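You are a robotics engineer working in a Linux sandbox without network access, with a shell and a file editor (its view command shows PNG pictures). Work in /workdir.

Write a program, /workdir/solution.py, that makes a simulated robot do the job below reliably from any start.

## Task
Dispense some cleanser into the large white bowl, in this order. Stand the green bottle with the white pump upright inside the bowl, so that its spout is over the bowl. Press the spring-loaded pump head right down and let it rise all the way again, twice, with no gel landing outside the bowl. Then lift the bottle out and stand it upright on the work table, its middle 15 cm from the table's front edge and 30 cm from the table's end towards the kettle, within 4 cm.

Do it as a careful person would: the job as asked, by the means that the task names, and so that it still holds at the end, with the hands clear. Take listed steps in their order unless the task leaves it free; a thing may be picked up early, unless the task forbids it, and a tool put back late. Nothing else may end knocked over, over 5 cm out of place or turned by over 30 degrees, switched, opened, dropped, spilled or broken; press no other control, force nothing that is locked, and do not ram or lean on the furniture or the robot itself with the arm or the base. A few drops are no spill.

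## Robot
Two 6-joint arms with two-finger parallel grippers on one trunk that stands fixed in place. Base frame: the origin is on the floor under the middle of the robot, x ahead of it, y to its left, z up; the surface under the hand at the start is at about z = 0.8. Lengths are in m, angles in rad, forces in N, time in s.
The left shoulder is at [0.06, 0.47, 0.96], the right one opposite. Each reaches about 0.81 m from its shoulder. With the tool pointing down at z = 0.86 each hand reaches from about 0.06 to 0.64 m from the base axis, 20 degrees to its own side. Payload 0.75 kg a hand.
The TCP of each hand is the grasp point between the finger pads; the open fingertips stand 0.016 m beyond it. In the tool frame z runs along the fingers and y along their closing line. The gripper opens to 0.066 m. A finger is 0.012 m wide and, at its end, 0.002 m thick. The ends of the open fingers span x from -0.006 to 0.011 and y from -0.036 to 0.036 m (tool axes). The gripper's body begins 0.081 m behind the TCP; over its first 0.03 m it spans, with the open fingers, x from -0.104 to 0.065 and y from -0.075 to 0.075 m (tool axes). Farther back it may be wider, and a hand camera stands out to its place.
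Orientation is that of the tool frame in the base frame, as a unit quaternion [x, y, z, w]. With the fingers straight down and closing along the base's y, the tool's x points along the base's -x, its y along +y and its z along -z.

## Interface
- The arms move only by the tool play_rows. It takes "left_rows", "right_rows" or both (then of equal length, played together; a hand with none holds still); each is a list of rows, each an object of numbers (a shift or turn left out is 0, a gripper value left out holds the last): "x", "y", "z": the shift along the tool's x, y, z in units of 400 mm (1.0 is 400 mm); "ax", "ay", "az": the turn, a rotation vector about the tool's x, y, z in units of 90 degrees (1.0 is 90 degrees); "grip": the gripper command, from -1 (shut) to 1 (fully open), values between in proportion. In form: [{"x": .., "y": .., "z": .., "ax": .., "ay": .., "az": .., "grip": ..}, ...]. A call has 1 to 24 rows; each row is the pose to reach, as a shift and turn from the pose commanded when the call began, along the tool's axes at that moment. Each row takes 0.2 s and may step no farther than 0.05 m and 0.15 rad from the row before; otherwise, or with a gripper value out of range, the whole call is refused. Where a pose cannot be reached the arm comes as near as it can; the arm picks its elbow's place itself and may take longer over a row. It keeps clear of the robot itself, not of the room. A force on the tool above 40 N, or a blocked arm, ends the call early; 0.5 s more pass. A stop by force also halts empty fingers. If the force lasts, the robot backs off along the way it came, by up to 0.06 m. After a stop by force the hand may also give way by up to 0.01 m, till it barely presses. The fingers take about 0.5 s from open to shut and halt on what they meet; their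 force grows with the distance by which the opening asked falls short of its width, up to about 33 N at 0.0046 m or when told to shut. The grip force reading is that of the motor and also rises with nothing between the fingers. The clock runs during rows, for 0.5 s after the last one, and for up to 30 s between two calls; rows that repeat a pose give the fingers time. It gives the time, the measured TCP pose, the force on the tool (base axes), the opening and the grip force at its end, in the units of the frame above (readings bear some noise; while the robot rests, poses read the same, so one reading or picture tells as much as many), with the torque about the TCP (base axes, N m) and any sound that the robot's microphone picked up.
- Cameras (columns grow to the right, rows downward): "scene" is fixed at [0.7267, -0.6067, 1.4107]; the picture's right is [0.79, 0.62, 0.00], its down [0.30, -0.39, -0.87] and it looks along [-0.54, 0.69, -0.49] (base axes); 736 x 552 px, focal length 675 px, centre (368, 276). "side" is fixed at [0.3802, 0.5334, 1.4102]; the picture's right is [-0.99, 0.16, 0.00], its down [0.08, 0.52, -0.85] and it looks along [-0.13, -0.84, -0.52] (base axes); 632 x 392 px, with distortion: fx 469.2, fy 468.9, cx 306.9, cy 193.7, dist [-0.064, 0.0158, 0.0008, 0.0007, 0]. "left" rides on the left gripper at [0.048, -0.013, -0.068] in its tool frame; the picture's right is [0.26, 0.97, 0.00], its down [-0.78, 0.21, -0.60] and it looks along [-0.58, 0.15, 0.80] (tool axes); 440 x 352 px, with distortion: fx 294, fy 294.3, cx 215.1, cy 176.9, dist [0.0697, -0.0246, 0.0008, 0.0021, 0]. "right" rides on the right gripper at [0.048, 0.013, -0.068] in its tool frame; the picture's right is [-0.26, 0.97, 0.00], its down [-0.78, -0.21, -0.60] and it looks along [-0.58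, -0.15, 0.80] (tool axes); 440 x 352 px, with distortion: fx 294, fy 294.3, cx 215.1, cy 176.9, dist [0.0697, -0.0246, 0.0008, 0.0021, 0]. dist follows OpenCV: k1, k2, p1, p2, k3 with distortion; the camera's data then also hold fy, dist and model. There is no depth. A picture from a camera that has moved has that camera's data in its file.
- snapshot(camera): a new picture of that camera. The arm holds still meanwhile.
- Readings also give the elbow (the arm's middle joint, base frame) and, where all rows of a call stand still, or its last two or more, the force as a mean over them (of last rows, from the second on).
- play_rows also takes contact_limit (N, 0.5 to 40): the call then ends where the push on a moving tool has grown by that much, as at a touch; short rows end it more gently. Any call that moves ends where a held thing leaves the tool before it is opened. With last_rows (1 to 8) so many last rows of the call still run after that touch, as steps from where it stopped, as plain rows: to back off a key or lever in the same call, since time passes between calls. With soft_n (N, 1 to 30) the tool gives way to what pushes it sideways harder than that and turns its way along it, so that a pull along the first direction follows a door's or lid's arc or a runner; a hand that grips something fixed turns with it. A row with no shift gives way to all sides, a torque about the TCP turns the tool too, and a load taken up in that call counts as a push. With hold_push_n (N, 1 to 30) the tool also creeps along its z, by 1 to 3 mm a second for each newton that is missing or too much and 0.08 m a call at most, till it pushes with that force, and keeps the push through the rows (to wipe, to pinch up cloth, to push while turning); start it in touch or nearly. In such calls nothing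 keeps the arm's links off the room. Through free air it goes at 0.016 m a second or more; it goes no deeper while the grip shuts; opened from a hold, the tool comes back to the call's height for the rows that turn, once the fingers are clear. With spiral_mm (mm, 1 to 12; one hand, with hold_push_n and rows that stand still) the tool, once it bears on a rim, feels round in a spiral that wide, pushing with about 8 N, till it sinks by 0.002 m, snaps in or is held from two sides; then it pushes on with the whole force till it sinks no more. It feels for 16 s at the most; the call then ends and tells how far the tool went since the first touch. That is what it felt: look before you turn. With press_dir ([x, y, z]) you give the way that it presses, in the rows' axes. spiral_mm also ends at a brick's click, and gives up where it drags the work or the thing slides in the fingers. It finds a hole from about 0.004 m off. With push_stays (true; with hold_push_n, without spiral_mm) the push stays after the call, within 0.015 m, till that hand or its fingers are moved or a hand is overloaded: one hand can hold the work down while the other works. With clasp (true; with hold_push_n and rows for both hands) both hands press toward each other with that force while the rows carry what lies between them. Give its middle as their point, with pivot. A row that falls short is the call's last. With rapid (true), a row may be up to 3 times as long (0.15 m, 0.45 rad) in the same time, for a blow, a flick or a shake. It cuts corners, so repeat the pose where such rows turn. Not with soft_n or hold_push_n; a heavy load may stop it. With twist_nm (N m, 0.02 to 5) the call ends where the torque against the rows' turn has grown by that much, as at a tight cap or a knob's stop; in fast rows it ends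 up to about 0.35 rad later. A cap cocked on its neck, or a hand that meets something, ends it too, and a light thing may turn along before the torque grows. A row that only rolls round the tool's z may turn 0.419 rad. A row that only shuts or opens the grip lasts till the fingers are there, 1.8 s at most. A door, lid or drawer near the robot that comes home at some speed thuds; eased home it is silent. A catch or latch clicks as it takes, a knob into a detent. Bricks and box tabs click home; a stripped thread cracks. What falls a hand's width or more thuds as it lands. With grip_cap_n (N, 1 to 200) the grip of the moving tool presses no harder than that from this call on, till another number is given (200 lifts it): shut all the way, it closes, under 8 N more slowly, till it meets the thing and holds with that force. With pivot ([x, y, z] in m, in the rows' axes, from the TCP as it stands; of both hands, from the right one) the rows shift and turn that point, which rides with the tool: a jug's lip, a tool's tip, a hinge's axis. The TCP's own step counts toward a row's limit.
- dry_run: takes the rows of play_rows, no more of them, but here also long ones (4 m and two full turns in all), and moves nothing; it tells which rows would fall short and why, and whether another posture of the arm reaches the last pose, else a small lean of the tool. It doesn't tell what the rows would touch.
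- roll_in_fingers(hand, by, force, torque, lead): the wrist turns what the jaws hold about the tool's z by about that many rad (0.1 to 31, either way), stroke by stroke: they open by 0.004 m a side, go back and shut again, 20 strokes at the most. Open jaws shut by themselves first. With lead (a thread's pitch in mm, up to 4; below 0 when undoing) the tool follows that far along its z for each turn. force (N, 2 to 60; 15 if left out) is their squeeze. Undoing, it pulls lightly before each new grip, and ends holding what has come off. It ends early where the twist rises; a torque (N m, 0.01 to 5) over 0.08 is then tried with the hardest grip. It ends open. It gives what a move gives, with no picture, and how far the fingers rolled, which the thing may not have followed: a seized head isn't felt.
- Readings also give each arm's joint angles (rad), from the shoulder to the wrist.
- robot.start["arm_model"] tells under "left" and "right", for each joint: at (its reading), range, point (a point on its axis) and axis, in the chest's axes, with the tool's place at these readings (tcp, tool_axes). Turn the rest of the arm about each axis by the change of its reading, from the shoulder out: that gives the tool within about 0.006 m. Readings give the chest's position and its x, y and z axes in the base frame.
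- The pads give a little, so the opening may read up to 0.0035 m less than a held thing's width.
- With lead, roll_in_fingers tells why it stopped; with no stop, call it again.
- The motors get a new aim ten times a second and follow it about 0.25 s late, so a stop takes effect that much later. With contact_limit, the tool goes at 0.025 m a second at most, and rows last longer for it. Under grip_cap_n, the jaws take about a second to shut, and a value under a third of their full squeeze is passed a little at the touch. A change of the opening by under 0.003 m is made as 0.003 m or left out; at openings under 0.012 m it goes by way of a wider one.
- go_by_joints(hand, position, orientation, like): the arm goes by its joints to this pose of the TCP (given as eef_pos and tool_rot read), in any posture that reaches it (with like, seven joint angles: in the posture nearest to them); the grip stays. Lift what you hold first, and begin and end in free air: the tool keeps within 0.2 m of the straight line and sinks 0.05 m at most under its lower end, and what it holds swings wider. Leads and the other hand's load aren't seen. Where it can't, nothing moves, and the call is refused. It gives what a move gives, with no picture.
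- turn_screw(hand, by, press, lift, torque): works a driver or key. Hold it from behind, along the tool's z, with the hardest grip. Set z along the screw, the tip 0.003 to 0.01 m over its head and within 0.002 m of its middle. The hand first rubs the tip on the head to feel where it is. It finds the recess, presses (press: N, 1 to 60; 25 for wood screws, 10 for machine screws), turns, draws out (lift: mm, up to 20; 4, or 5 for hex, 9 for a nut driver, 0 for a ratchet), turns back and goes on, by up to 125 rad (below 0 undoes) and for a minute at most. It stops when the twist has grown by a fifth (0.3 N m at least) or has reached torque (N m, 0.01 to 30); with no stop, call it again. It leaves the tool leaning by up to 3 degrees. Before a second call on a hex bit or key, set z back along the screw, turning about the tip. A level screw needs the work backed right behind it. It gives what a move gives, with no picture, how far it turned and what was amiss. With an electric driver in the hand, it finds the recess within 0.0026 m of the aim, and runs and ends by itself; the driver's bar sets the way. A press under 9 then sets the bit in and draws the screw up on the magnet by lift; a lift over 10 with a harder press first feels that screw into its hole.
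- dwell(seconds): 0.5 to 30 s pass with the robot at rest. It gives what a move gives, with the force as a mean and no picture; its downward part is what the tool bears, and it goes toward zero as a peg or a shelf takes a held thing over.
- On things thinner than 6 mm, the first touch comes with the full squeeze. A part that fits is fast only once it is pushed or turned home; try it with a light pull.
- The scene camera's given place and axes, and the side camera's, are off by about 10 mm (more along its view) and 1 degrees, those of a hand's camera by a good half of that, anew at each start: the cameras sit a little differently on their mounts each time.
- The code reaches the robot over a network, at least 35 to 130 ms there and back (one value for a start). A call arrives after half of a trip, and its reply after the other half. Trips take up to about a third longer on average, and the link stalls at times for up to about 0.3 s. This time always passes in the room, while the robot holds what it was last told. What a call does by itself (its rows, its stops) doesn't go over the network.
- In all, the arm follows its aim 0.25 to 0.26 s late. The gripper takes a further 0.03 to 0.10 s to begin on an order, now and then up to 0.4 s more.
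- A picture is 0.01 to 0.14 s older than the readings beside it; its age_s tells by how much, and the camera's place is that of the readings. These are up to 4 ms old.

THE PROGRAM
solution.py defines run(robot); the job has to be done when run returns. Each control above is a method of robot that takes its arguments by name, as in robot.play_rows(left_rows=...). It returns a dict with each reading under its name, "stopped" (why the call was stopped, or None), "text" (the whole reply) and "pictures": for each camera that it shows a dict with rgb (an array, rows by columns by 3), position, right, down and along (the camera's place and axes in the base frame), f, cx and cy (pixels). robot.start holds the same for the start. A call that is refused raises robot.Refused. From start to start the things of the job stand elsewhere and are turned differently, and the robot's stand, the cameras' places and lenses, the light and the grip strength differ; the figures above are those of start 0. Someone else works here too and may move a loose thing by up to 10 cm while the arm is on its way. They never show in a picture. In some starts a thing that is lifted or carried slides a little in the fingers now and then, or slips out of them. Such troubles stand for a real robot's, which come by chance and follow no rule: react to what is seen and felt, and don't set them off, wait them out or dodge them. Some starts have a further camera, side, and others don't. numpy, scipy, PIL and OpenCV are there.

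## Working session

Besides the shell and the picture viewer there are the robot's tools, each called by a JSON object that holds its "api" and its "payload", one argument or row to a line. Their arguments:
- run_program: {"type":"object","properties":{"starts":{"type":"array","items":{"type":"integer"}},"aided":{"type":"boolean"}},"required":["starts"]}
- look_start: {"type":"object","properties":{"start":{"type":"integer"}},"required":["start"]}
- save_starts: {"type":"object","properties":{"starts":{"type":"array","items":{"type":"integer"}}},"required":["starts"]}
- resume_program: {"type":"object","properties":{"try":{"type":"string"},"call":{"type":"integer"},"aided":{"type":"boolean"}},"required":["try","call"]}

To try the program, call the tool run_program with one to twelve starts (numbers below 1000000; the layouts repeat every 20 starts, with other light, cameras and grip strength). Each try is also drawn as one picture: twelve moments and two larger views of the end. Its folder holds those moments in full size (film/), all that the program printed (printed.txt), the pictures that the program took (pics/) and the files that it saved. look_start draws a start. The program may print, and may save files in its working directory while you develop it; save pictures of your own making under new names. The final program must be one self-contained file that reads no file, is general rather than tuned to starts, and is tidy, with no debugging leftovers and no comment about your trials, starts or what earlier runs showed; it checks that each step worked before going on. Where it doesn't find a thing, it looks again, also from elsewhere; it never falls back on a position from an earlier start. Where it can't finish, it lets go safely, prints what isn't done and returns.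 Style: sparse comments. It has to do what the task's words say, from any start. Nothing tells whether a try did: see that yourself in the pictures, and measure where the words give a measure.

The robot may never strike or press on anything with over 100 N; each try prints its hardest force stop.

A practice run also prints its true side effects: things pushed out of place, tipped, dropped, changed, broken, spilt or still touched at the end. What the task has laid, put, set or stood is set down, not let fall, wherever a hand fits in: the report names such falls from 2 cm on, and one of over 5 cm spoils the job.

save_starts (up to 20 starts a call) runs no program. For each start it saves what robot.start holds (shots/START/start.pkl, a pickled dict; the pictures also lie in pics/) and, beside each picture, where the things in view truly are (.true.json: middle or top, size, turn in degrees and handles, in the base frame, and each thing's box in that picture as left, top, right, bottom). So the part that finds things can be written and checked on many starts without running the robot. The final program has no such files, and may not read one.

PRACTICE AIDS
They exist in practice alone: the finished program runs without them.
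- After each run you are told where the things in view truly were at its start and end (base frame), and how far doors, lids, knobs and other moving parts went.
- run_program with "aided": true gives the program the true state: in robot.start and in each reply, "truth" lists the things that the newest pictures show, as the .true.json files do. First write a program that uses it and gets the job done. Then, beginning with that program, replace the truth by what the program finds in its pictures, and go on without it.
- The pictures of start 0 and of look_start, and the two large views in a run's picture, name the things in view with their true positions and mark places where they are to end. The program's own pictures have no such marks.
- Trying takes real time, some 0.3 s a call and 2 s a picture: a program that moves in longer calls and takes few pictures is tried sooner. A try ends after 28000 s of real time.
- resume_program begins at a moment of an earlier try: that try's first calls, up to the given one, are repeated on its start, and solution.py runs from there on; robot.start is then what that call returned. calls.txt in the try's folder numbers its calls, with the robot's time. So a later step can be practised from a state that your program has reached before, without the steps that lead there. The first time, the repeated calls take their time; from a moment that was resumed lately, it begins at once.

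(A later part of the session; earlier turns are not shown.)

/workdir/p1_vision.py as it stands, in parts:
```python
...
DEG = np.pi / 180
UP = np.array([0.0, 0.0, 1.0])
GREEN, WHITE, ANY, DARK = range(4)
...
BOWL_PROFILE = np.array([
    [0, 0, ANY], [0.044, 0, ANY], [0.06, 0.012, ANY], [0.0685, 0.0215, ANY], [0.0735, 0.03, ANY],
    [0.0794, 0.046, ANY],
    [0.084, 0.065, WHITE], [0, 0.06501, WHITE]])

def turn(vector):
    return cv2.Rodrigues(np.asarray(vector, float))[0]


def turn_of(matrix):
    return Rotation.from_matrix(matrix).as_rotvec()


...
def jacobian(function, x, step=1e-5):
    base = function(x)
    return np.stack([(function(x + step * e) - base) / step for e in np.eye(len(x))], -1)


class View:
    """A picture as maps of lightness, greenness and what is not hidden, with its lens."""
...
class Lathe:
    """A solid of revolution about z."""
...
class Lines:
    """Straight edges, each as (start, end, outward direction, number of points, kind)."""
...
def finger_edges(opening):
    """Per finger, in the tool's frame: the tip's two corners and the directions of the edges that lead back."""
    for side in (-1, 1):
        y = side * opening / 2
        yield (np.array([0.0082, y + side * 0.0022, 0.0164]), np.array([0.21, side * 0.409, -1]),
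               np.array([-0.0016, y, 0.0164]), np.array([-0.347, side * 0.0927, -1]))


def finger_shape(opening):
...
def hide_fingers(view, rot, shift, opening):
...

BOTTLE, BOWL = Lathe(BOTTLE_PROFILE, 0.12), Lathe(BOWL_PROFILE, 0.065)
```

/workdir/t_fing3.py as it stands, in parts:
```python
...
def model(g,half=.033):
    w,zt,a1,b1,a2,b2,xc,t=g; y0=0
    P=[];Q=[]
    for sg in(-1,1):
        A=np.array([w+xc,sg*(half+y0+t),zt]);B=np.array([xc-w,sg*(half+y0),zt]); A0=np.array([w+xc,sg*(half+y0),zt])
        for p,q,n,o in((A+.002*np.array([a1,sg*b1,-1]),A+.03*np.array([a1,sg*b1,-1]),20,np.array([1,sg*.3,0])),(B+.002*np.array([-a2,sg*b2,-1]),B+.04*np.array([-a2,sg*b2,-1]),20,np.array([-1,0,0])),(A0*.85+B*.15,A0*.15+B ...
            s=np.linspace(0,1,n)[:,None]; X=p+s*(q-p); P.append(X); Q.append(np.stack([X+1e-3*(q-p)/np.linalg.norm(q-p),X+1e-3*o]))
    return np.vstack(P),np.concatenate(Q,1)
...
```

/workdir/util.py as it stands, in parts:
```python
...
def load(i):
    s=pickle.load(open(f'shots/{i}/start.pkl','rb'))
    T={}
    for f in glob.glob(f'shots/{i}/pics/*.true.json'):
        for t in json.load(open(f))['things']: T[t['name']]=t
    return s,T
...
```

View /workdir/v/z.jpg

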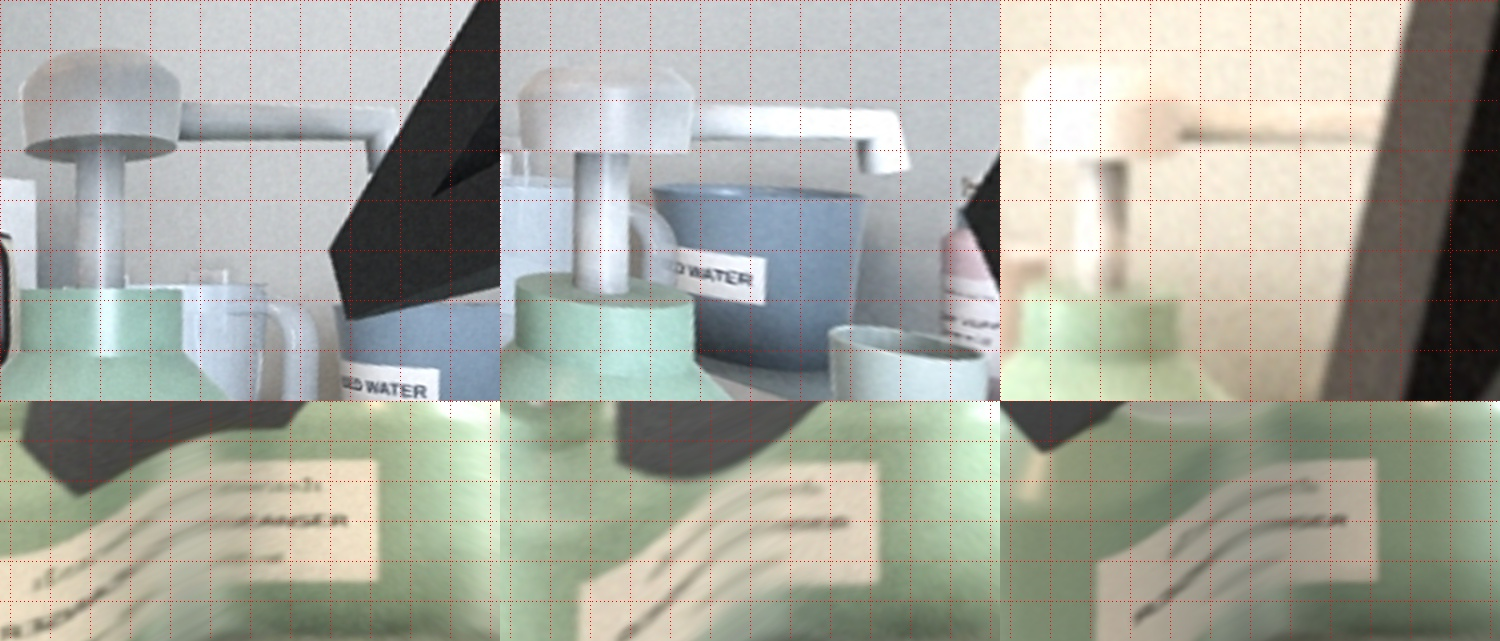

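```bash
cd /workdir; python3 - <<'E'
s=open('p1_vision.py').read()
s=s.replace("np.array([0.0082, y","np.array([0.0069, y").replace("np.array([-0.0016, y","np.array([-0.0029, y")
s=s.replace("[0.084, 0.065, WHITE], [0, 0.06501, WHITE]","[0.0842, 0.066, WHITE], [0, 0.06601, WHITE]").replace("Lathe(BOWL_PROFILE, 0.065)","Lathe(BOWL_PROFILE, 0.066)")
s+='''TABLE = Lines([([0, -0.01, 0], [0, -0.6, 0], [-1, 0, 0], 70, GREEN), ([0.01, 0, 0], [0.25, 0, 0], [0, 1, 0], 50, GREEN)],
              [0, -0.1, 0])
'''
open('p1_vision.py','w').write(s)
E
cat > p2_belief.py <<'E'


HANDS = ("right", "left")


class Posture:
    """A hand's pose as read, and how it would move with each joint."""

    def __init__(self, model, readings, hand):
        self.pos = np.array(readings[hand + "_eef_pos"], float)
        self.rot = Rotation.from_quat(readings[hand + "_tool_rot"]).as_matrix()
        self.opening = readings[hand + "_opening"]
        self.joints = np.array(readings[hand + "_joint angles"])
        rot, shift, axes, points = np.eye(3), np.zeros(3), [], []
        for axis, point, at, angle in zip(np.array(model["axis"]), np.array(model["point"]), model["at"], self.joints):
            if axis.any():
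                axes.append(rot @ axis)
                points.append(rot @ point + shift)
                step = turn(axis * (angle - at))
                rot, shift = rot @ step, shift + rot @ (point - step @ point)
        self.turns = np.array(axes).T
        self.shifts = np.cross(axes, rot @ model["tcp"] + shift - np.array(points)).T


class Belief:
    """A Kalman filter over where the things are and how far the arms and cameras are off their readings."""

    JOINTS = np.array([0.6, 0.4, 0.4, 2.0, 0.8, 4.0]) * DEG
    SLOP = np.array([0.0012] * 3 + [0.3 * DEG] * 3)

    def __init__(self, start):
        blocks = {"height": ([0.8], [0.003]),
                  "table": ([0.3, 0.43, 0], [0.06, 0.08, 2 * DEG]),
                  "bowl": ([0.42, -0.15, 0], [0.12, 0.2, 0.0005]),
                  "bottle": ([0.48, 0, 0, 0, 0], [0.12, 0.2, 0.0005, 0.002, 0.002])}
        for camera in ("scene", "side"):
            blocks[camera] = np.zeros(6), [0.01] * 3 + [0.8 * DEG] * 3
        self.mounts = {}
        for hand in HANDS:
            blocks[hand + " mount"] = np.zeros(6), [0.005] * 3 + [0.45 * DEG] * 3
            blocks[hand + " joints"] = np.zeros(6), self.JOINTS
            blocks[hand + " slop"] = np.zeros(6), self.SLOP
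            view, posture = View(hand, start["pictures"][hand]), Posture(start["arm_model"][hand], start, hand)
            self.mounts[hand] = posture.rot.T @ view.rot, posture.rot.T @ (view.pos - posture.pos)
        ends = np.cumsum([len(mean) for mean, _ in blocks.values()])
        self.at = {name: np.arange(end - len(blocks[name][0]), end) for name, end in zip(blocks, ends)}
        self.x = np.concatenate([mean for mean, _ in blocks.values()])
        self.cov = np.diag(np.concatenate([sigma for _, sigma in blocks.values()]) ** 2)

    def loosen(self, name, sigma):
        self.cov[self.at[name], self.at[name]] += np.square(sigma)

    def reset(self, name, mean, sigma):
        self.x[self.at[name]] = mean
        self.cov[self.at[name]] = self.cov[:, self.at[name]] = 0
        self.loosen(name, sigma)

    def arm_moved(self, hand, distance):
        keep, slop = np.exp(-distance / 0.15), self.at[hand + " slop"]
        self.x[slop] *= keep
        self.cov[slop] *= keep
        self.cov[:, slop] *= keep
        self.loosen(hand + " slop", self.SLOP * np.sqrt(1 - keep ** 2))

    def tool(self, hand, posture, x=None):
        """The hand's true pose."""
        x = self.x if x is None else x
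        joints, slop = x[self.at[hand + " joints"]], x[self.at[hand + " slop"]]
        return turn(posture.turns @ joints + slop[3:]) @ posture.rot, posture.pos + posture.shifts @ joints + slop[:3]

    def mount(self, hand, x):
        error, (rot, shift) = x[self.at[hand + " mount"]], self.mounts[hand]
        return turn(error[3:]) @ rot, shift + error[:3]

    def camera(self, view, x):
        if view.name not in HANDS:
            error = x[self.at[view.name]]
            return turn(error[3:]) @ view.rot, view.pos + error[:3]
        (tool_rot, tool_pos), (rot, shift) = self.tool(view.name, view.posture, x), self.mount(view.name, x)
        return tool_rot @ rot, tool_pos + tool_rot @ shift

    def pose(self, thing, x=None):
        x = self.x if x is None else x
        v, top = x[self.at[thing]], UP * x[self.at["height"]]
        if thing == "table":
            return turn(UP * v[2]), top + [v[0], v[1], 0]
        return (turn([v[3], v[4], 0]) if thing == "bottle" else np.eye(3)), top + v[:3]

    def in_camera(self, view, thing, x=None):
        x = self.x if x is None else x
        if thing == "fingers":
            rot, shift = self.mount(view.name, x)
            return rot.T, -rot.T @ shift
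        (camera_rot, camera_pos), (rot, pos) = self.camera(view, x), self.pose(thing, x)
        return camera_rot.T @ rot, camera_rot.T @ (pos - camera_pos)

    def spread(self, view, thing, shape):
        first = self.in_camera(view, thing)[0]

        def place(x):
            rot, shift = self.in_camera(view, thing, x)
            return np.r_[rot @ shape.middle + shift, turn_of(rot @ first.T)]

        slope = jacobian(place, self.x)
        return slope @ self.cov @ slope.T

    def search(self, view, thing, shape, count=3000):
        spread = 2 * self.spread(view, thing, shape) + np.diag(np.square([0.002] * 3 + [0.5 * DEG] * 3))
        return search(view, shape, self.in_camera(view, thing), spread, count)

    def fuse(self, view, thing, match, limit=25):
        """Take a match in, unless it is too far from what was expected."""
        information = match.information / max(1, match.hits.sum() / 12)
        flaw = np.diag(np.square([0.0004] * 3 + [0.25 * DEG] * 3))
        information = np.linalg.solve(np.eye(6) + information @ flaw, information)
        x = self.x
        for _ in range(3):
            slope = jacobian(lambda y: match.gap(*self.in_camera(view, thing, y)), x)
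            gap = match.gap(*self.in_camera(view, thing, x)) + slope @ (self.x - x)
            weight = np.linalg.solve(np.eye(6) + information @ slope @ self.cov @ slope.T, information)
            gain = self.cov @ slope.T @ weight
            x = self.x - gain @ gap
        match.misfit = gap @ weight @ gap
        if match.misfit > limit:
            return False
        cov = self.cov - gain @ slope @ self.cov
        self.x, self.cov = x, (cov + cov.T) / 2
        return True
E
cat > p3_arm.py <<'E'


LEVEL = np.array([[0.0, 0, 1], [0, 1, 0], [-1, 0, 0]])


class Trouble(Exception):
    pass


def heading(angle):
    return np.array([np.cos(angle), np.sin(angle), 0])


def wrap(angle):
    return (angle + np.pi) % (2 * np.pi) - np.pi


class Arm:
    """One arm. Its attitude is (pitch down, swing to the left, roll), counted from the line shoulder - hand."""

    def __init__(self, cell, hand):
        self.cell, self.hand = cell, hand
        self.model = cell.readings["arm_model"][hand]
        points = np.array(self.model["point"])
        self.shoulder = points[1] + cell.readings["chest position"]
        self.span = np.linalg.norm(points[3] - points[1]) + np.linalg.norm(points[5] - points[3])
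        self.length = np.linalg.norm(self.model["tcp"] - points[5])

    def posture(self):
        return Posture(self.model, self.cell.readings, self.hand)

    def pose(self):
        return self.cell.belief.tool(self.hand, self.posture())

    def bearing(self, pos):
        return np.arctan2(pos[1] - self.shoulder[1], pos[0] - self.shoulder[0])

    def rotation(self, pos, attitude):
        pitch, swing, roll = attitude
        return turn(UP * self.bearing(pos)) @ LEVEL @ Rotation.from_euler("YXZ", [pitch, -swing, roll]).as_matrix()

    def attitude(self, pos, rot):
        return Rotation.from_matrix(LEVEL.T @ turn(-UP * self.bearing(pos)) @ rot).as_euler("YXZ") * [1, -1, 1]

    def reaches(self, pos, attitude):
        wrist = pos - self.length * self.rotation(pos, attitude)[:, 2] - self.shoulder
        return np.linalg.norm(wrist) < self.span - 0.004 and np.linalg.norm(wrist[:2]) > 0.12

    def play(self, poses, **options):
        """Play poses as steps from the pose as read, so that the arm's present lag is carried along."""
        before = self.posture()
        rot, pos = before.rot, before.pos
        for first in range(0, len(poses), 24):
            rows = []
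            for next_rot, next_pos in poses[first:first + 24]:
                values = np.r_[rot.T @ (next_pos - pos) / 0.4, turn_of(rot.T @ next_rot) / (np.pi / 2)]
                rows.append(dict(zip(("x", "y", "z", "ax", "ay", "az"), values.tolist())))
            reply = self.cell.call("play_rows", **{self.hand + "_rows": rows}, **options)
            rot, pos = next_rot, next_pos
            if reply["stopped"]:
                break
        after = self.posture()
        moved = np.linalg.norm(after.pos - before.pos) + 0.15 * np.linalg.norm(turn_of(after.rot @ before.rot.T))
        self.cell.belief.arm_moved(self.hand, moved)
        return reply["stopped"]

    def step(self, target, attitude, pace=0.028, **options):
        """One eased, straight move towards a true pose; gives why it was stopped, if it was."""
        now, (true_rot, true_pos) = self.posture(), self.pose()
        error = turn_of(now.rot.T @ true_rot)
        end = target - (true_pos - now.pos)
        begin = self.attitude(now.pos, now.rot)
        change = wrap(np.array(attitude) - [error[1], 0, error[2]] - begin)
        turning = np.linalg.norm(change) + abs(wrap(self.bearing(end) - self.bearing(now.pos)))
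        count = int(max(np.linalg.norm(end - now.pos) / pace, turning / 0.08)) + 2
        poses = []
        for share in (1 - np.cos(np.linspace(0, np.pi, count + 1)[1:])) / 2:
            pos = now.pos + share * (end - now.pos)
            poses.append((self.rotation(pos, begin + share * change), pos))
        return self.play(poses, **options)

    def move(self, target, attitude, within=0.02, pace=0.028):
        """Go to a true pose, correcting for the joints' lag; tells whether the hand got there."""
        for _ in range(5):
            if self.step(target, attitude, pace):
                return False
            if np.linalg.norm(self.pose()[1] - target) < within:
                return True
        return np.linalg.norm(self.pose()[1] - target) < 2 * within

    def grip(self, opening, rows=2):
        value = float(np.clip(2 * opening / 0.066 - 1, -1, 1))
        self.cell.call("play_rows", **{self.hand + "_rows": [{"grip": value}] * rows})
        return self.posture().opening


class Cell:
    """The robot, its latest readings and what it believes."""

    def __init__(self, robot):
        self.robot, self.readings = robot, dict(robot.start)
        self.belief = Belief(robot.start)
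        self.arms = {hand: Arm(self, hand) for hand in HANDS}
        self.fixed = [name for name in ("scene", "side") if name in robot.start["pictures"]]

    def call(self, control, **arguments):
        reply = getattr(self.robot, control)(**arguments)
        self.readings.update(reply)
        return reply

    def view(self, name, picture=None):
        view = View(name, picture or self.call("snapshot", camera=name)["pictures"][name])
        if name in HANDS:
            view.posture = self.arms[name].posture()
            rot, shift = self.belief.mounts[name]
            view.posture.rot = view.rot @ rot.T
            view.posture.pos = view.pos - view.posture.rot @ shift
        return view

    def look(self, name):
        view = self.view(name)
        if name in HANDS:
            hide_fingers(view, *self.belief.in_camera(view, "fingers"), view.posture.opening)
        return view
E
cat > dev.py <<'E'


import pickle, builtins, time
np.set_printoptions(precision=4, suppress=True, linewidth=200)
LOG=[]; OUT=open('dev.txt','w')
def say(*a): print(*a,file=OUT,flush=True)
def things(r):
    t=r.get('truth') or []; t=t['things'] if isinstance(t,dict) else t
    return {x['name']:x for x in t}
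_call=Cell.call
def call(self,control,**k):
    r=_call(self,control,**k); e={a:b for a,b in self.readings.items() if a not in('pictures','arm_model')}
    e['control']=control; e['args']=k
    if control=='snapshot': e['pictures']=r['pictures']
    LOG.append(e); T=things(r)
    if control!='snapshot':
        for h in HANDS:
            if h+'_rows' in k:
                a=self.arms[h]; R,p=a.pose(); n=k[h+'_rows']
                tb=T.get('cleanser bottle',{}); tw=T.get('splash bowl',{})
                say(f"#{len(LOG)} {r['clock']:.1f} {h[0]} n{len(n)} d{np.linalg.norm([n[-1].get(c,0) for c in 'xyz'])*400:.1f}",(p*1000).round(1),np.degrees(a.attitude(p,R)).round(1),'q',a.posture().joints[4:6].round(2),'F',r[h+'_contact_force'],'op',r[h+'_opening'],r[h+'_grip_force'],r['stopped'] or '',*([tb.get('centre'),tb.get('tilt'),tw.get('centre'),T.get('cleanser pump',{}).get('now')] if T else []),*[f'{a}:{b}' for a,b in r.items() if 'sound' in a or 'heard' in a or 'micro' in a])
    return r
Cell.call=call
_fuse=Belief.fuse
def fuse(self,view,thing,m,*a,**k):
    ok=_fuse(self,view,thing,m,*a,**k)
    say(f'     fuse {view.name} {thing} q{m.quality:.2f} v{m.visible:.2f} mis{m.misfit:.1f} {ok}',(self.x[self.at[thing]]*1000).round(1) if thing in self.at else '')
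    return ok
Belief.fuse=fuse
SEEN=[]
_search=search
def search(view,shape,*a,**k):
    m=_search(view,shape,*a,**k)
    if not any(v is view for v,_,_ in SEEN): SEEN.append((view,len(LOG),[]))
    if m: next(s for s in SEEN if s[0] is view)[2].append(m)
    return m
_run=run
def run(robot):
    try: _run(robot)
    finally:
        pickle.dump((robot.start,LOG),open('log.pkl','wb'))
        pickle.dump([(v.name,n,v.rgb,v.maps[...,2]>0,[(m.px,m.hits,m.quality,m.visible) for m in ms]) for v,n,ms in SEEN],open('seen.pkl','wb'))
E
cat > e3.py <<'E'


def run(robot):
    c=Cell(robot); b=c.belief; T=things(robot.start); R=c.arms['right']; L=c.arms['left']
    SH={'bottle':BOTTLE,'bowl':BOWL,'table':TABLE}
    def see(v,*names):
        for n in names:
            m=b.search(v,n,SH[n])
            if m and m.quality>.45 and m.visible>.2: b.fuse(v,n,m)
            else: say('     miss',v.name,n,m and (m.quality,m.visible))
    for h in HANDS:
        v=c.view(h,robot.start['pictures'][h]); b.fuse(v,'fingers',b.search(v,'fingers',finger_shape(v.posture.opening)))
    b.reset('bottle',T['cleanser bottle']['centre'][:2]+[0,0,0],[.02,.02,.0005,.002,.002]); b.reset('bowl',T['splash bowl']['centre'][:2]+[0],[.02,.02,.0005])
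    L.move(np.array([.22,.3,1.15]),(85*DEG,0,0)); R.move(np.array([.24,-.16,1.13]),(85*DEG,0,40*DEG))
    see(c.look('right'),'bottle','bowl'); see(c.look('scene'),'bottle','bowl','table'); see(c.look('left'),'bottle','table')
    P=14*DEG; att=(P,0,0)
    def neck(): r,p=b.pose('bottle'); return p+r@[0,0,.139]
    def tcp(back): n=neck(); r=R.rotation(n,att); return n+r@[-.002,0,.006]-back*heading(R.bearing(n))
    R.move(tcp(.15)+UP*.07,(50*DEG,0,0)); see(c.look('right'),'bottle')
    R.move(tcp(.08)+UP*.005,(20*DEG,0,0),.004); see(c.look('right'),'bottle')
    R.move(tcp(.04),att,.002); see(c.look('right'),'bottle')
    R.move(tcp(0),att,.0015); see(c.look('right'),'bottle'); R.move(tcp(0),att,.0015)
    R.grip(0); see(c.look('right'),'bottle')
    def inhand():
        r,p=R.pose(); br,bp=b.pose('bottle'); return r.T@br[:,2],r.T@(bp-p)
    def carry(to,within=.02,pace=.015):
        ax,off=inhand(); r=R.rotation(to,att); r0,p0=R.pose()
        R.move(to-turn(UP*(R.bearing(to)-R.bearing(p0)))@r0@off,att,within,pace)
        r,p=R.pose(); a=r@ax; b.reset('bottle',np.r_[p+r@off-UP*b.x[0],-a[1],a[0]],[.004]*3+[.03]*2)
    carry(b.pose('bottle')[1]+UP*.015,.003); see(c.look('right'),'bottle'); see(c.look('scene'),'bottle'); say('inhand',*inhand())
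    carry(b.pose('bottle')[1]+UP*.08); see(c.look('right'),'bottle'); say('inhand',*inhand())
    carry(b.pose('bowl')[1]+UP*.095,.003)
    W=b.pose('bowl')[1]
    L.move(np.array([W[0]-.1,W[1]+.3,1.05]),(65*DEG,0,15*DEG))
    see(c.look('right'),'bottle'); see(c.look('scene'),'bottle','bowl'); see(c.look('left'),'bottle','bowl'); say('inhand',*inhand())
    carry(b.pose('bowl')[1]+UP*.025,.0015); see(c.look('right'),'bottle'); see(c.look('scene'),'bottle','bowl'); see(c.look('left'),'bottle','bowl')
    carry(b.pose('bowl')[1]+UP*.018,.0015)
    for k in range(8):
        n=R.posture(); R.play([(n.rot,n.pos-UP*.003)]); c.look('right')
    n=R.posture(); R.play([(n.rot,n.pos+UP*.004)])
    R.grip(.05); R.grip(.066); b.loosen('bottle',[.005,.005,.02,.03,.03]); see(c.look('right'),'bottle')
    R.move(tcp(.08),att,.004); see(c.look('right'),'bottle'); see(c.look('scene'),'bottle','bowl'); see(c.look('left'),'bottle','bowl')
E
cat > t_seen.py <<'E'
import pickle,sys,cv2,numpy as np
S=pickle.load(open(sys.argv[1]+'/seen.pkl','rb')); sel=eval(sys.argv[2]) if len(sys.argv)>2 else range(len(S)); ims=[]
for i in sel:
    if i>=len(S): continue
    name,n,rgb,ok,ms=S[i]; im=rgb[:,:,::-1].copy(); im[~ok]//=2
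    for px,hits,q,v in ms:
        for p,w in zip(px,hits):
            if abs(p).max()<3000: cv2.circle(im,tuple(p.round().astype(int)),1,(255,0,0) if w>.5 else (0,0,255),-1)
    im=cv2.resize(im,(440,352),interpolation=cv2.INTER_AREA)
    cv2.putText(im,f'{i} #{n} {name} '+' '.join(f'{q:.2f}/{v:.2f}' for _,_,q,v in ms),(3,14),0,.45,(0,0,0),3); cv2.putText(im,f'{i} #{n} {name} '+' '.join(f'{q:.2f}/{v:.2f}' for _,_,q,v in ms),(3,14),0,.45,(0,255,255),1); ims.append(im)
c=min(len(ims),int(sys.argv[3]) if len(sys.argv)>3 else 4)
while len(ims)%c: ims.append(np.zeros_like(ims[0]))
cv2.imwrite('v/seen.jpg',np.vstack([np.hstack(ims[j:j+c]) for j in range(0,len(ims),c)])); print(len(S))
E
cat p1_vision.py p2_belief.py p3_arm.py e3.py dev.py > solution.py; python3 -c "
import solution as s, numpy as np,pickle
class R: start=pickle.load(open('shots/0/start.pkl','rb'))
c=s.Cell(R); a=c.arms['right']; p=a.posture(); print(np.degrees(a.attitude(p.pos,p.rot)), a.span,a.length); print(a.rotation(np.array([.6,-.47,1]),(.3,.2,0)))"
```

```text
[90.5114 -0.0334 59.6983] 0.6058171801267198 0.19970763630868
[[-0.2955 -0.1898  0.9363]
 [ 0.      0.9801  0.1987]
 [-0.9553  0.0587 -0.2896]]
```

```bash
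cd /workdir && ls -la && cat p1_vision.py
```

```text
total 200804
drwxr-xr-x  7 agent agent      4096 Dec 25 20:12 .
drwxr-xr-x 22 root  root       4096 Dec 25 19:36 ..
-rw-r--r--  1 agent agent       489 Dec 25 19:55 X0.pkl
-rw-r--r--  1 agent agent      2152 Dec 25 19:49 base_exp.py
-rw-r--r--  1 agent agent 205413216 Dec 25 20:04 cal.pkl
-rw-r--r--  1 agent agent      2101 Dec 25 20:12 dev.py
-rw-r--r--  1 agent agent         0 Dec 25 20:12 dev.txt
-rw-r--r--  1 agent agent       759 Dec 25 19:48 e1.py
-rw-r--r--  1 agent agent      1619 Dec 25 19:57 e2.py
-rw-r--r--  1 agent agent      2883 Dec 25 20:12 e3.py
-rw-r--r--  1 agent agent      2169 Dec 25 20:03 fing.pkl
-rw-r--r--  1 agent agent     13052 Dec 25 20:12 p1_vision.py
-rw-r--r--  1 agent agent      6030 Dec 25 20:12 p2_belief.py
-rw-r--r--  1 agent agent      5244 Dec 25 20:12 p3_arm.py
drwxr-xr-x  2 agent agent      4096 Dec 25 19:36 pics
drwxr-xr-x  8 agent agent      4096 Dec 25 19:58 runs
drwxr-xr-x 22 agent agent      4096 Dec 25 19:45 shots
-rw-r--r--  1 agent agent     29310 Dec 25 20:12 solution.py
drwxr-xr-x  3 agent agent      4096 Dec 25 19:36 start0
-rw-r--r--  1 agent agent      1018 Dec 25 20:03 t_bowl.py
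-rw-r--r--  1 agent agent      2956 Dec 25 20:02 t_cal.py
-rw-r--r--  1 agent agent       390 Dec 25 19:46 t_crop.py
-rw-r--r--  1 agent agent      1594 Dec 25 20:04 t_err.py
-rw-r--r--  1 agent agent      1380 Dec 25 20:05 t_err2.py
-rw-r--r--  1 agent agent      1033 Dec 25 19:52 t_fing.py
-rw-r--r--  1 agent agent      3361 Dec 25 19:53 t_fing2.py
-rw-r--r--  1 agent agent      3376 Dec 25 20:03 t_fing3.py
-rw-r--r--  1 agent agent       376 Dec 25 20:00 t_j.py
-rw-r--r--  1 agent agent       520 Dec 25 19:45 t_list.py
-rw-r--r--  1 agent agent       665 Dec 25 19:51 t_log.py
-rw-r--r--  1 agent agent       703 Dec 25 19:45 t_mont.py
-rw-r--r--  1 agent agent       824 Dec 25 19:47 t_mont2.py
-rw-r--r--  1 agent agent      1342 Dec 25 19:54 t_prof.py
-rw-r--r--  1 agent agent      1624 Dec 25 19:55 t_prof2.py
-rw-r--r--  1 agent agent       948 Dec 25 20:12 t_seen.py
-rw-r--r--  1 agent agent      1540 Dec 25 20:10 t_sp.py
-rw-r--r--  1 agent agent       378 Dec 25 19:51 t_z.py
-rw-r--r--  1 agent agent       640 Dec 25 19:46 util.py
drwxr-xr-x  2 agent agent      4096 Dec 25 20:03 v
-rw-r--r--  1 agent agent      5373 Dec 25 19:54 vis0.py
"""Stand the pump bottle in the bowl, pump twice, and stand it at its place on the table."""
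import cv2
import numpy as np
from scipy.spatial.transform import Rotation

DEG = np.pi / 180
UP = np.array([0.0, 0.0, 1.0])
GREEN, WHITE, ANY, DARK = range(4)

# Profiles from foot to top: radius, height, and the look of the edge from there on.
BOTTLE_PROFILE = np.array([
    [0, 0, GREEN], [0.0333, 0, GREEN], [0.036, 0.0044, GREEN], [0.036, 0.1066, GREEN], [0.0345, 0.111, GREEN],
    [0.016, 0.13, GREEN], [0.016, 0.142, GREEN], [0.005, 0.14201, ANY], [0.005, 0.1702, ANY],
    [0.0152, 0.17021, ANY], [0.0152, 0.1825, ANY], [0.0123, 0.186, ANY], [0, 0.18601, ANY]])
BOWL_PROFILE = np.array([
    [0, 0, ANY], [0.044, 0, ANY], [0.06, 0.012, ANY], [0.0685, 0.0215, ANY], [0.0735, 0.03, ANY],
    [0.0794, 0.046, ANY],
    [0.0842, 0.066, WHITE], [0, 0.06601, WHITE]])


def turn(vector):
    return cv2.Rodrigues(np.asarray(vector, float))[0]


def turn_of(matrix):
    return Rotation.from_matrix(matrix).as_rotvec()


def unit(v):
    return v / (np.linalg.norm(v, axis=-1, keepdims=True) + 1e-12)


def jacobian(function, x, step=1e-5):
    base = function(x)
    return np.stack([(function(x + step * e) - base) / step for e in np.eye(len(x))], -1)


class View:
    """A picture as maps of lightness, greenness and what is not hidden, with its lens."""

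    def __init__(self, name, picture):
        self.name = name
        self.pos = np.array(picture["position"], float)
        axes = np.stack([picture["right"], picture["down"], picture["along"]], 1)
        self.rot = Rotation.from_matrix(axes).as_matrix()
        self.f = np.array([picture["f"], picture.get("fy") or picture["f"]])
        self.centre = np.array([picture["cx"], picture["cy"]]) - 0.5
        self.dist = np.zeros(5) if picture.get("dist") is None else np.array(picture["dist"], float)
        self.rgb = np.asarray(picture["rgb"])
        r, g, b = np.moveaxis(cv2.GaussianBlur(self.rgb.astype(np.float32), (0, 0), 0.6), 2, 0)
        light = (r + g + b) / 3
        self.maps = np.dstack([light / 255, (g - 0.7 * r - 0.3 * b) / (light + 40), np.ones_like(light)])
        self.hide(np.pad(np.zeros_like(light[2:-2, 2:-2]), 2, constant_values=1))

    def hide(self, mask):
        self.maps[mask > 0, 2] = 0

    def pixels(self, points):
        z = np.maximum(points[..., 2], 1e-3)
        x, y = np.clip(points[..., 0] / z, -1.5, 1.5), np.clip(points[..., 1] / z, -1.5, 1.5)
        k1, k2, p1, p2, k3 = self.dist
        r2 = x * x + y * y
        gain = 1 + r2 * (k1 + r2 * (k2 + r2 * k3))
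        u = x * gain + 2 * p1 * x * y + p2 * (r2 + 2 * x * x)
        v = y * gain + 2 * p2 * x * y + p1 * (r2 + 2 * y * y)
        return np.stack([u, v], -1) * self.f + self.centre

    def sample(self, px, blur=0.0):
        maps = cv2.GaussianBlur(self.maps, (0, 0), blur) if blur else self.maps
        flat = px.reshape(-1, px.shape[-2], 2).astype(np.float32)
        values = cv2.remap(maps, flat, None, cv2.INTER_LINEAR, borderMode=cv2.BORDER_REPLICATE)
        return values.reshape(*px.shape[:-1], 3)


def contrast(inner, outer, kind):
    """How much the change from inner to outer looks like an edge of that kind; 1 is a clear one."""
    light, green = (inner[..., 0] - outer[..., 0]) / 0.05, (inner[..., 1] - outer[..., 1]) / 0.025
    score = np.select([kind == GREEN, kind == WHITE, kind == DARK],
                      [green + 0.35 * np.minimum(abs(light), 3), np.maximum(light, -0.3 * light) - 0.6 * green,
                       -light / 2], np.hypot(light, green))
    return score * (np.minimum(inner[..., 2], outer[..., 2]) > 0.9)


class Lathe:
    """A solid of revolution about z."""

    def __init__(self, profile, middle):
        self.profile, self.middle = profile, np.array([0, 0, middle])

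    def outline(self, eye, spacing):
        """Points of the silhouette seen from eye, with tangents, outward normals and kinds."""
        r, z, kinds = self.profile.T
        d, bearing = np.hypot(eye[0], eye[1]), np.arctan2(eye[1], eye[0])
        dr, dz = np.diff(r), np.diff(z)
        length = np.hypot(dr, dz)
        nr, nz = dz / length, -dr / length
        limit = nr * r[:-1] + nz * (z[:-1] - eye[2])
        rows = []
        for i in range(len(length)):
            if abs(limit[i]) < abs(nr[i] * d):
                n = int(max(1, length[i] / spacing))
                s = (np.arange(n) + 0.5) / n
                for a in np.arccos(limit[i] / (nr[i] * d)) * np.array([-1, 1]):
                    rows.append((r[i] + s * dr[i], z[i] + s * dz[i], a, nr[i], nz[i], 0, kinds[i]))
            if i and nr[i - 1] * nz[i] > nz[i - 1] * nr[i]:
                a = np.linspace(-np.pi, np.pi, int(max(8, 2 * np.pi * r[i] / spacing)), endpoint=False)
                a = a[(nr[i - 1] * d * np.cos(a) - limit[i - 1]) * (nr[i] * d * np.cos(a) - limit[i]) < 0]
                rows.append((r[i], z[i], a, nr[i - 1] + nr[i], nz[i - 1] + nz[i], 1, kinds[i]))
        pr, pz, a, mr, mz, ring, kind = np.hstack([np.broadcast_arrays(*row) for row in rows])
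        c, s = np.cos(a + bearing), np.sin(a + bearing)
        points = np.stack([pr * c, pr * s, pz], 1)
        tangents = np.where(ring[:, None] > 0, np.stack([-s, c, 0 * c], 1), np.stack([-mz * c, -mz * s, mr], 1))
        ray = points[:, None] + unit(eye - points)[:, None] * np.arange(0.003, 0.2, 0.004)[:, None]
        wall = np.interp(ray[..., 2], z, r, left=0, right=0)
        seen = (np.hypot(ray[..., 0], ray[..., 1]) > wall - 0.0005).all(1)
        return points[seen], tangents[seen], np.stack([mr * c, mr * s, mz], 1)[seen], kind[seen]


class Lines:
    """Straight edges, each as (start, end, outward direction, number of points, kind)."""

    def __init__(self, edges, middle):
        self.middle = np.array(middle, float)
        parts = [(np.linspace(a, b, n), [unit(np.subtract(b, a))] * n, [out] * n, [kind] * n)
                 for a, b, out, n, kind in edges]
        self.parts = [np.concatenate(column) for column in zip(*parts)]

    def outline(self, eye, spacing):
        return self.parts


def seen_outline(view, shape, rot, shift, spacing):
    """The outline in the camera's frame: points, their outward directions across the line of sight, kinds."""
    distance = np.linalg.norm(rot @ shape.middle + shift)
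    points, tangents, normals, kinds = shape.outline(-rot.T @ shift, spacing * distance / view.f[0])
    points = points @ rot.T + shift
    across = unit(np.cross(points, tangents @ rot.T))
    return points, across * np.where(np.sum(across * (normals @ rot.T), 1) < 0, -1, 1)[:, None], kinds


def find_edges(view, px, normals, kinds, reach):
    """For each outline point the offset to the likeliest edge along its normal, and that edge's weight."""
    steps = np.arange(-np.ceil(reach) - 2, np.ceil(reach) + 2.1, 0.5)
    line = px[:, None] + normals[:, None] * steps[:, None]
    side = (normals[:, ::-1] * [1, -1])[:, None]
    values = sum(view.sample(line + k * side) for k in (-1, 0, 1)) / 3
    score = contrast(values[:, :-6], values[:, 6:], kinds[:, None])
    before, at, after, steps = score[:, :-2], score[:, 1:-1], score[:, 2:], steps[4:-4]
    worth = np.sqrt(np.maximum(at, 0)) * (at >= np.maximum(before, after)) * np.exp(-0.5 * (steps / reach) ** 2)
    best = np.arange(len(px)), worth.argmax(1)
    a, b, c = before[best], at[best], after[best]
    offsets = steps[best[1]] + 0.25 * np.clip((a - c) / np.minimum(a - 2 * b + c, -1e-6), -1, 1)
    return offsets, np.clip(b - 0.4, 0, 1) * (worth[best] > 0) * (np.minimum(a, c) != 0)


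class Match:
    """A shape's pose in a camera's frame, fitted to the picture's edges from a guess."""

    def __init__(self, view, shape, expected, spread, guess, reaches):
        self.shape = shape
        self.rot = turn(guess[3:]) @ expected[0]
        self.middle = expected[0] @ shape.middle + expected[1] + guess[:3]
        prior = np.linalg.inv(spread)
        for reach in reaches:
            points, across, kinds = seen_outline(view, shape, self.rot, self.middle - self.rot @ shape.middle, 3)
            self.px = view.pixels(points)
            slope = jacobian(lambda d: view.pixels(points + d[:3] + np.cross(d[3:], points - self.middle)), np.zeros(6))
            tangents = unit(view.pixels(points + 1e-4 * np.cross(across, unit(points))) - self.px)
            normals = tangents[:, ::-1] * [1, -1]
            normals *= np.sign(np.sum(normals * (view.pixels(points + 1e-4 * across) - self.px), 1))[:, None]
            offsets, weights = find_edges(view, self.px, normals, kinds, reach)
            rows, step = np.einsum("ni,nij->nj", normals, slope), np.zeros(6)
            for scale in reach * np.array([1, 0.5, 0.3, 0.3]):
                w = weights / (1 + ((offsets - rows @ step) / scale) ** 2) ** 2 / (reach / 1.5) ** 2
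                self.information = rows.T @ (rows * w[:, None])
                step = np.linalg.solve(self.information + prior, rows.T @ (w * offsets) + prior @ self.gap(*expected))
            self.middle, self.rot = self.middle + step[:3], turn(step[3:]) @ self.rot
        visible = view.sample(self.px[None])[0, :, 2] > 0.9
        self.hits = weights * (abs(offsets - rows @ step) < 1.2)
        self.visible = visible.mean()
        self.quality = self.hits.sum() / max(visible.sum(), 20)
        self.surprise = self.gap(*expected) @ prior @ self.gap(*expected)
        self.merit = self.quality * self.visible ** 0.5 - 0.005 * self.surprise

    def gap(self, rot, shift):
        return np.r_[rot @ self.shape.middle + shift - self.middle, turn_of(rot @ self.rot.T)]


def search(view, shape, expected, spread, count=4000):
    """The best match among poses drawn round the expected one, or None if the shape is out of view."""
    random = np.random.default_rng(0)
    points, across, kinds = seen_outline(view, shape, *expected, 3)
    pick = np.linspace(0, len(points) - 1, 64).astype(int)
    points, across, kinds = points[pick], across[pick], kinds[pick]
    middle = expected[0] @ shape.middle + expected[1]
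    if middle[2] < 0.01 and isinstance(shape, Lathe):
        return None
    pixel = np.linalg.norm(points, axis=1, keepdims=True) / view.f[0]
    effect = np.hstack([across, np.cross(points - middle, across)]) / pixel
    prior = np.linalg.inv(spread)

    def scores(guesses, width):
        sides = []
        for side in (points - width * pixel * across, points + width * pixel * across):
            moved = side + guesses[:, None, :3] + np.cross(guesses[:, None, 3:], side - middle)
            sides.append(view.sample(view.pixels(moved), width / 3))
        fit = np.clip(contrast(*sides, kinds), -1, 2).mean(1)
        return fit - 0.005 * np.einsum("ni,ij,nj->n", guesses, prior, guesses)

    guesses = random.standard_normal((count, 6)) @ np.linalg.cholesky(spread).T
    guesses = guesses[np.argsort(-scores(guesses, 6))]
    seeds = []
    while len(seeds) < 6 and len(guesses):
        seeds.append(guesses[0])
        guesses = guesses[np.std((guesses - guesses[0]) @ effect.T, axis=1) > 6]
    seeds = np.array(seeds)
    for width in (5, 4, 3):
        jitter = np.linalg.cholesky(np.linalg.inv(prior + effect.T @ effect / len(effect) / (0.5 * width) ** 2))
        guesses = seeds[:, None] + random.standard_normal((1, 150, 6)) @ jitter.T
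        best = scores(guesses.reshape(-1, 6), width).reshape(len(seeds), -1).argmax(1)
        seeds = guesses[np.arange(len(seeds)), best]
    return max((Match(view, shape, expected, spread, seed, (6, 5, 4, 3, 2, 2)) for seed in seeds), key=lambda m: m.merit)


def finger_edges(opening):
    """Per finger, in the tool's frame: the tip's two corners and the directions of the edges that lead back."""
    for side in (-1, 1):
        y = side * opening / 2
        yield (np.array([0.0069, y + side * 0.0022, 0.0164]), np.array([0.21, side * 0.409, -1]),
               np.array([-0.0029, y, 0.0164]), np.array([-0.347, side * 0.0927, -1]))


def finger_shape(opening):
    edges = []
    for near, near_back, far, far_back in finger_edges(opening):
        edges += [(near + 0.002 * near_back, near + 0.03 * near_back, [1, 0, 0], 24, DARK),
                  (far + 0.002 * far_back, far + 0.04 * far_back, [-1, 0, 0], 24, DARK),
                  (far + [0.0015, 0, 0], far + [0.0083, 0, 0], [0, 0, 1], 12, DARK)]
    return Lines(edges, [0, 0, 0.01])


def hide_fingers(view, rot, shift, opening):
    mask = np.zeros(view.maps.shape[:2], np.uint8)
    for near, near_back, far, far_back in finger_edges(opening):
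        back = np.linspace(0, 0.07, 15)[:, None]
        corners = np.vstack([near + back * near_back, far + back * far_back, far + [0.0098, 0, 0]])
        cv2.fillConvexPoly(mask, cv2.convexHull(view.pixels(corners @ rot.T + shift).astype(np.int32)), 1)
    view.hide(cv2.dilate(mask, np.ones((7, 7), np.uint8)))


BOTTLE, BOWL = Lathe(BOTTLE_PROFILE, 0.12), Lathe(BOWL_PROFILE, 0.066)
TABLE = Lines([([0, -0.01, 0], [0, -0.6, 0], [-1, 0, 0], 70, GREEN), ([0.01, 0, 0], [0.25, 0, 0], [0, 1, 0], 50, GREEN)],
              [0, -0.1, 0])
```

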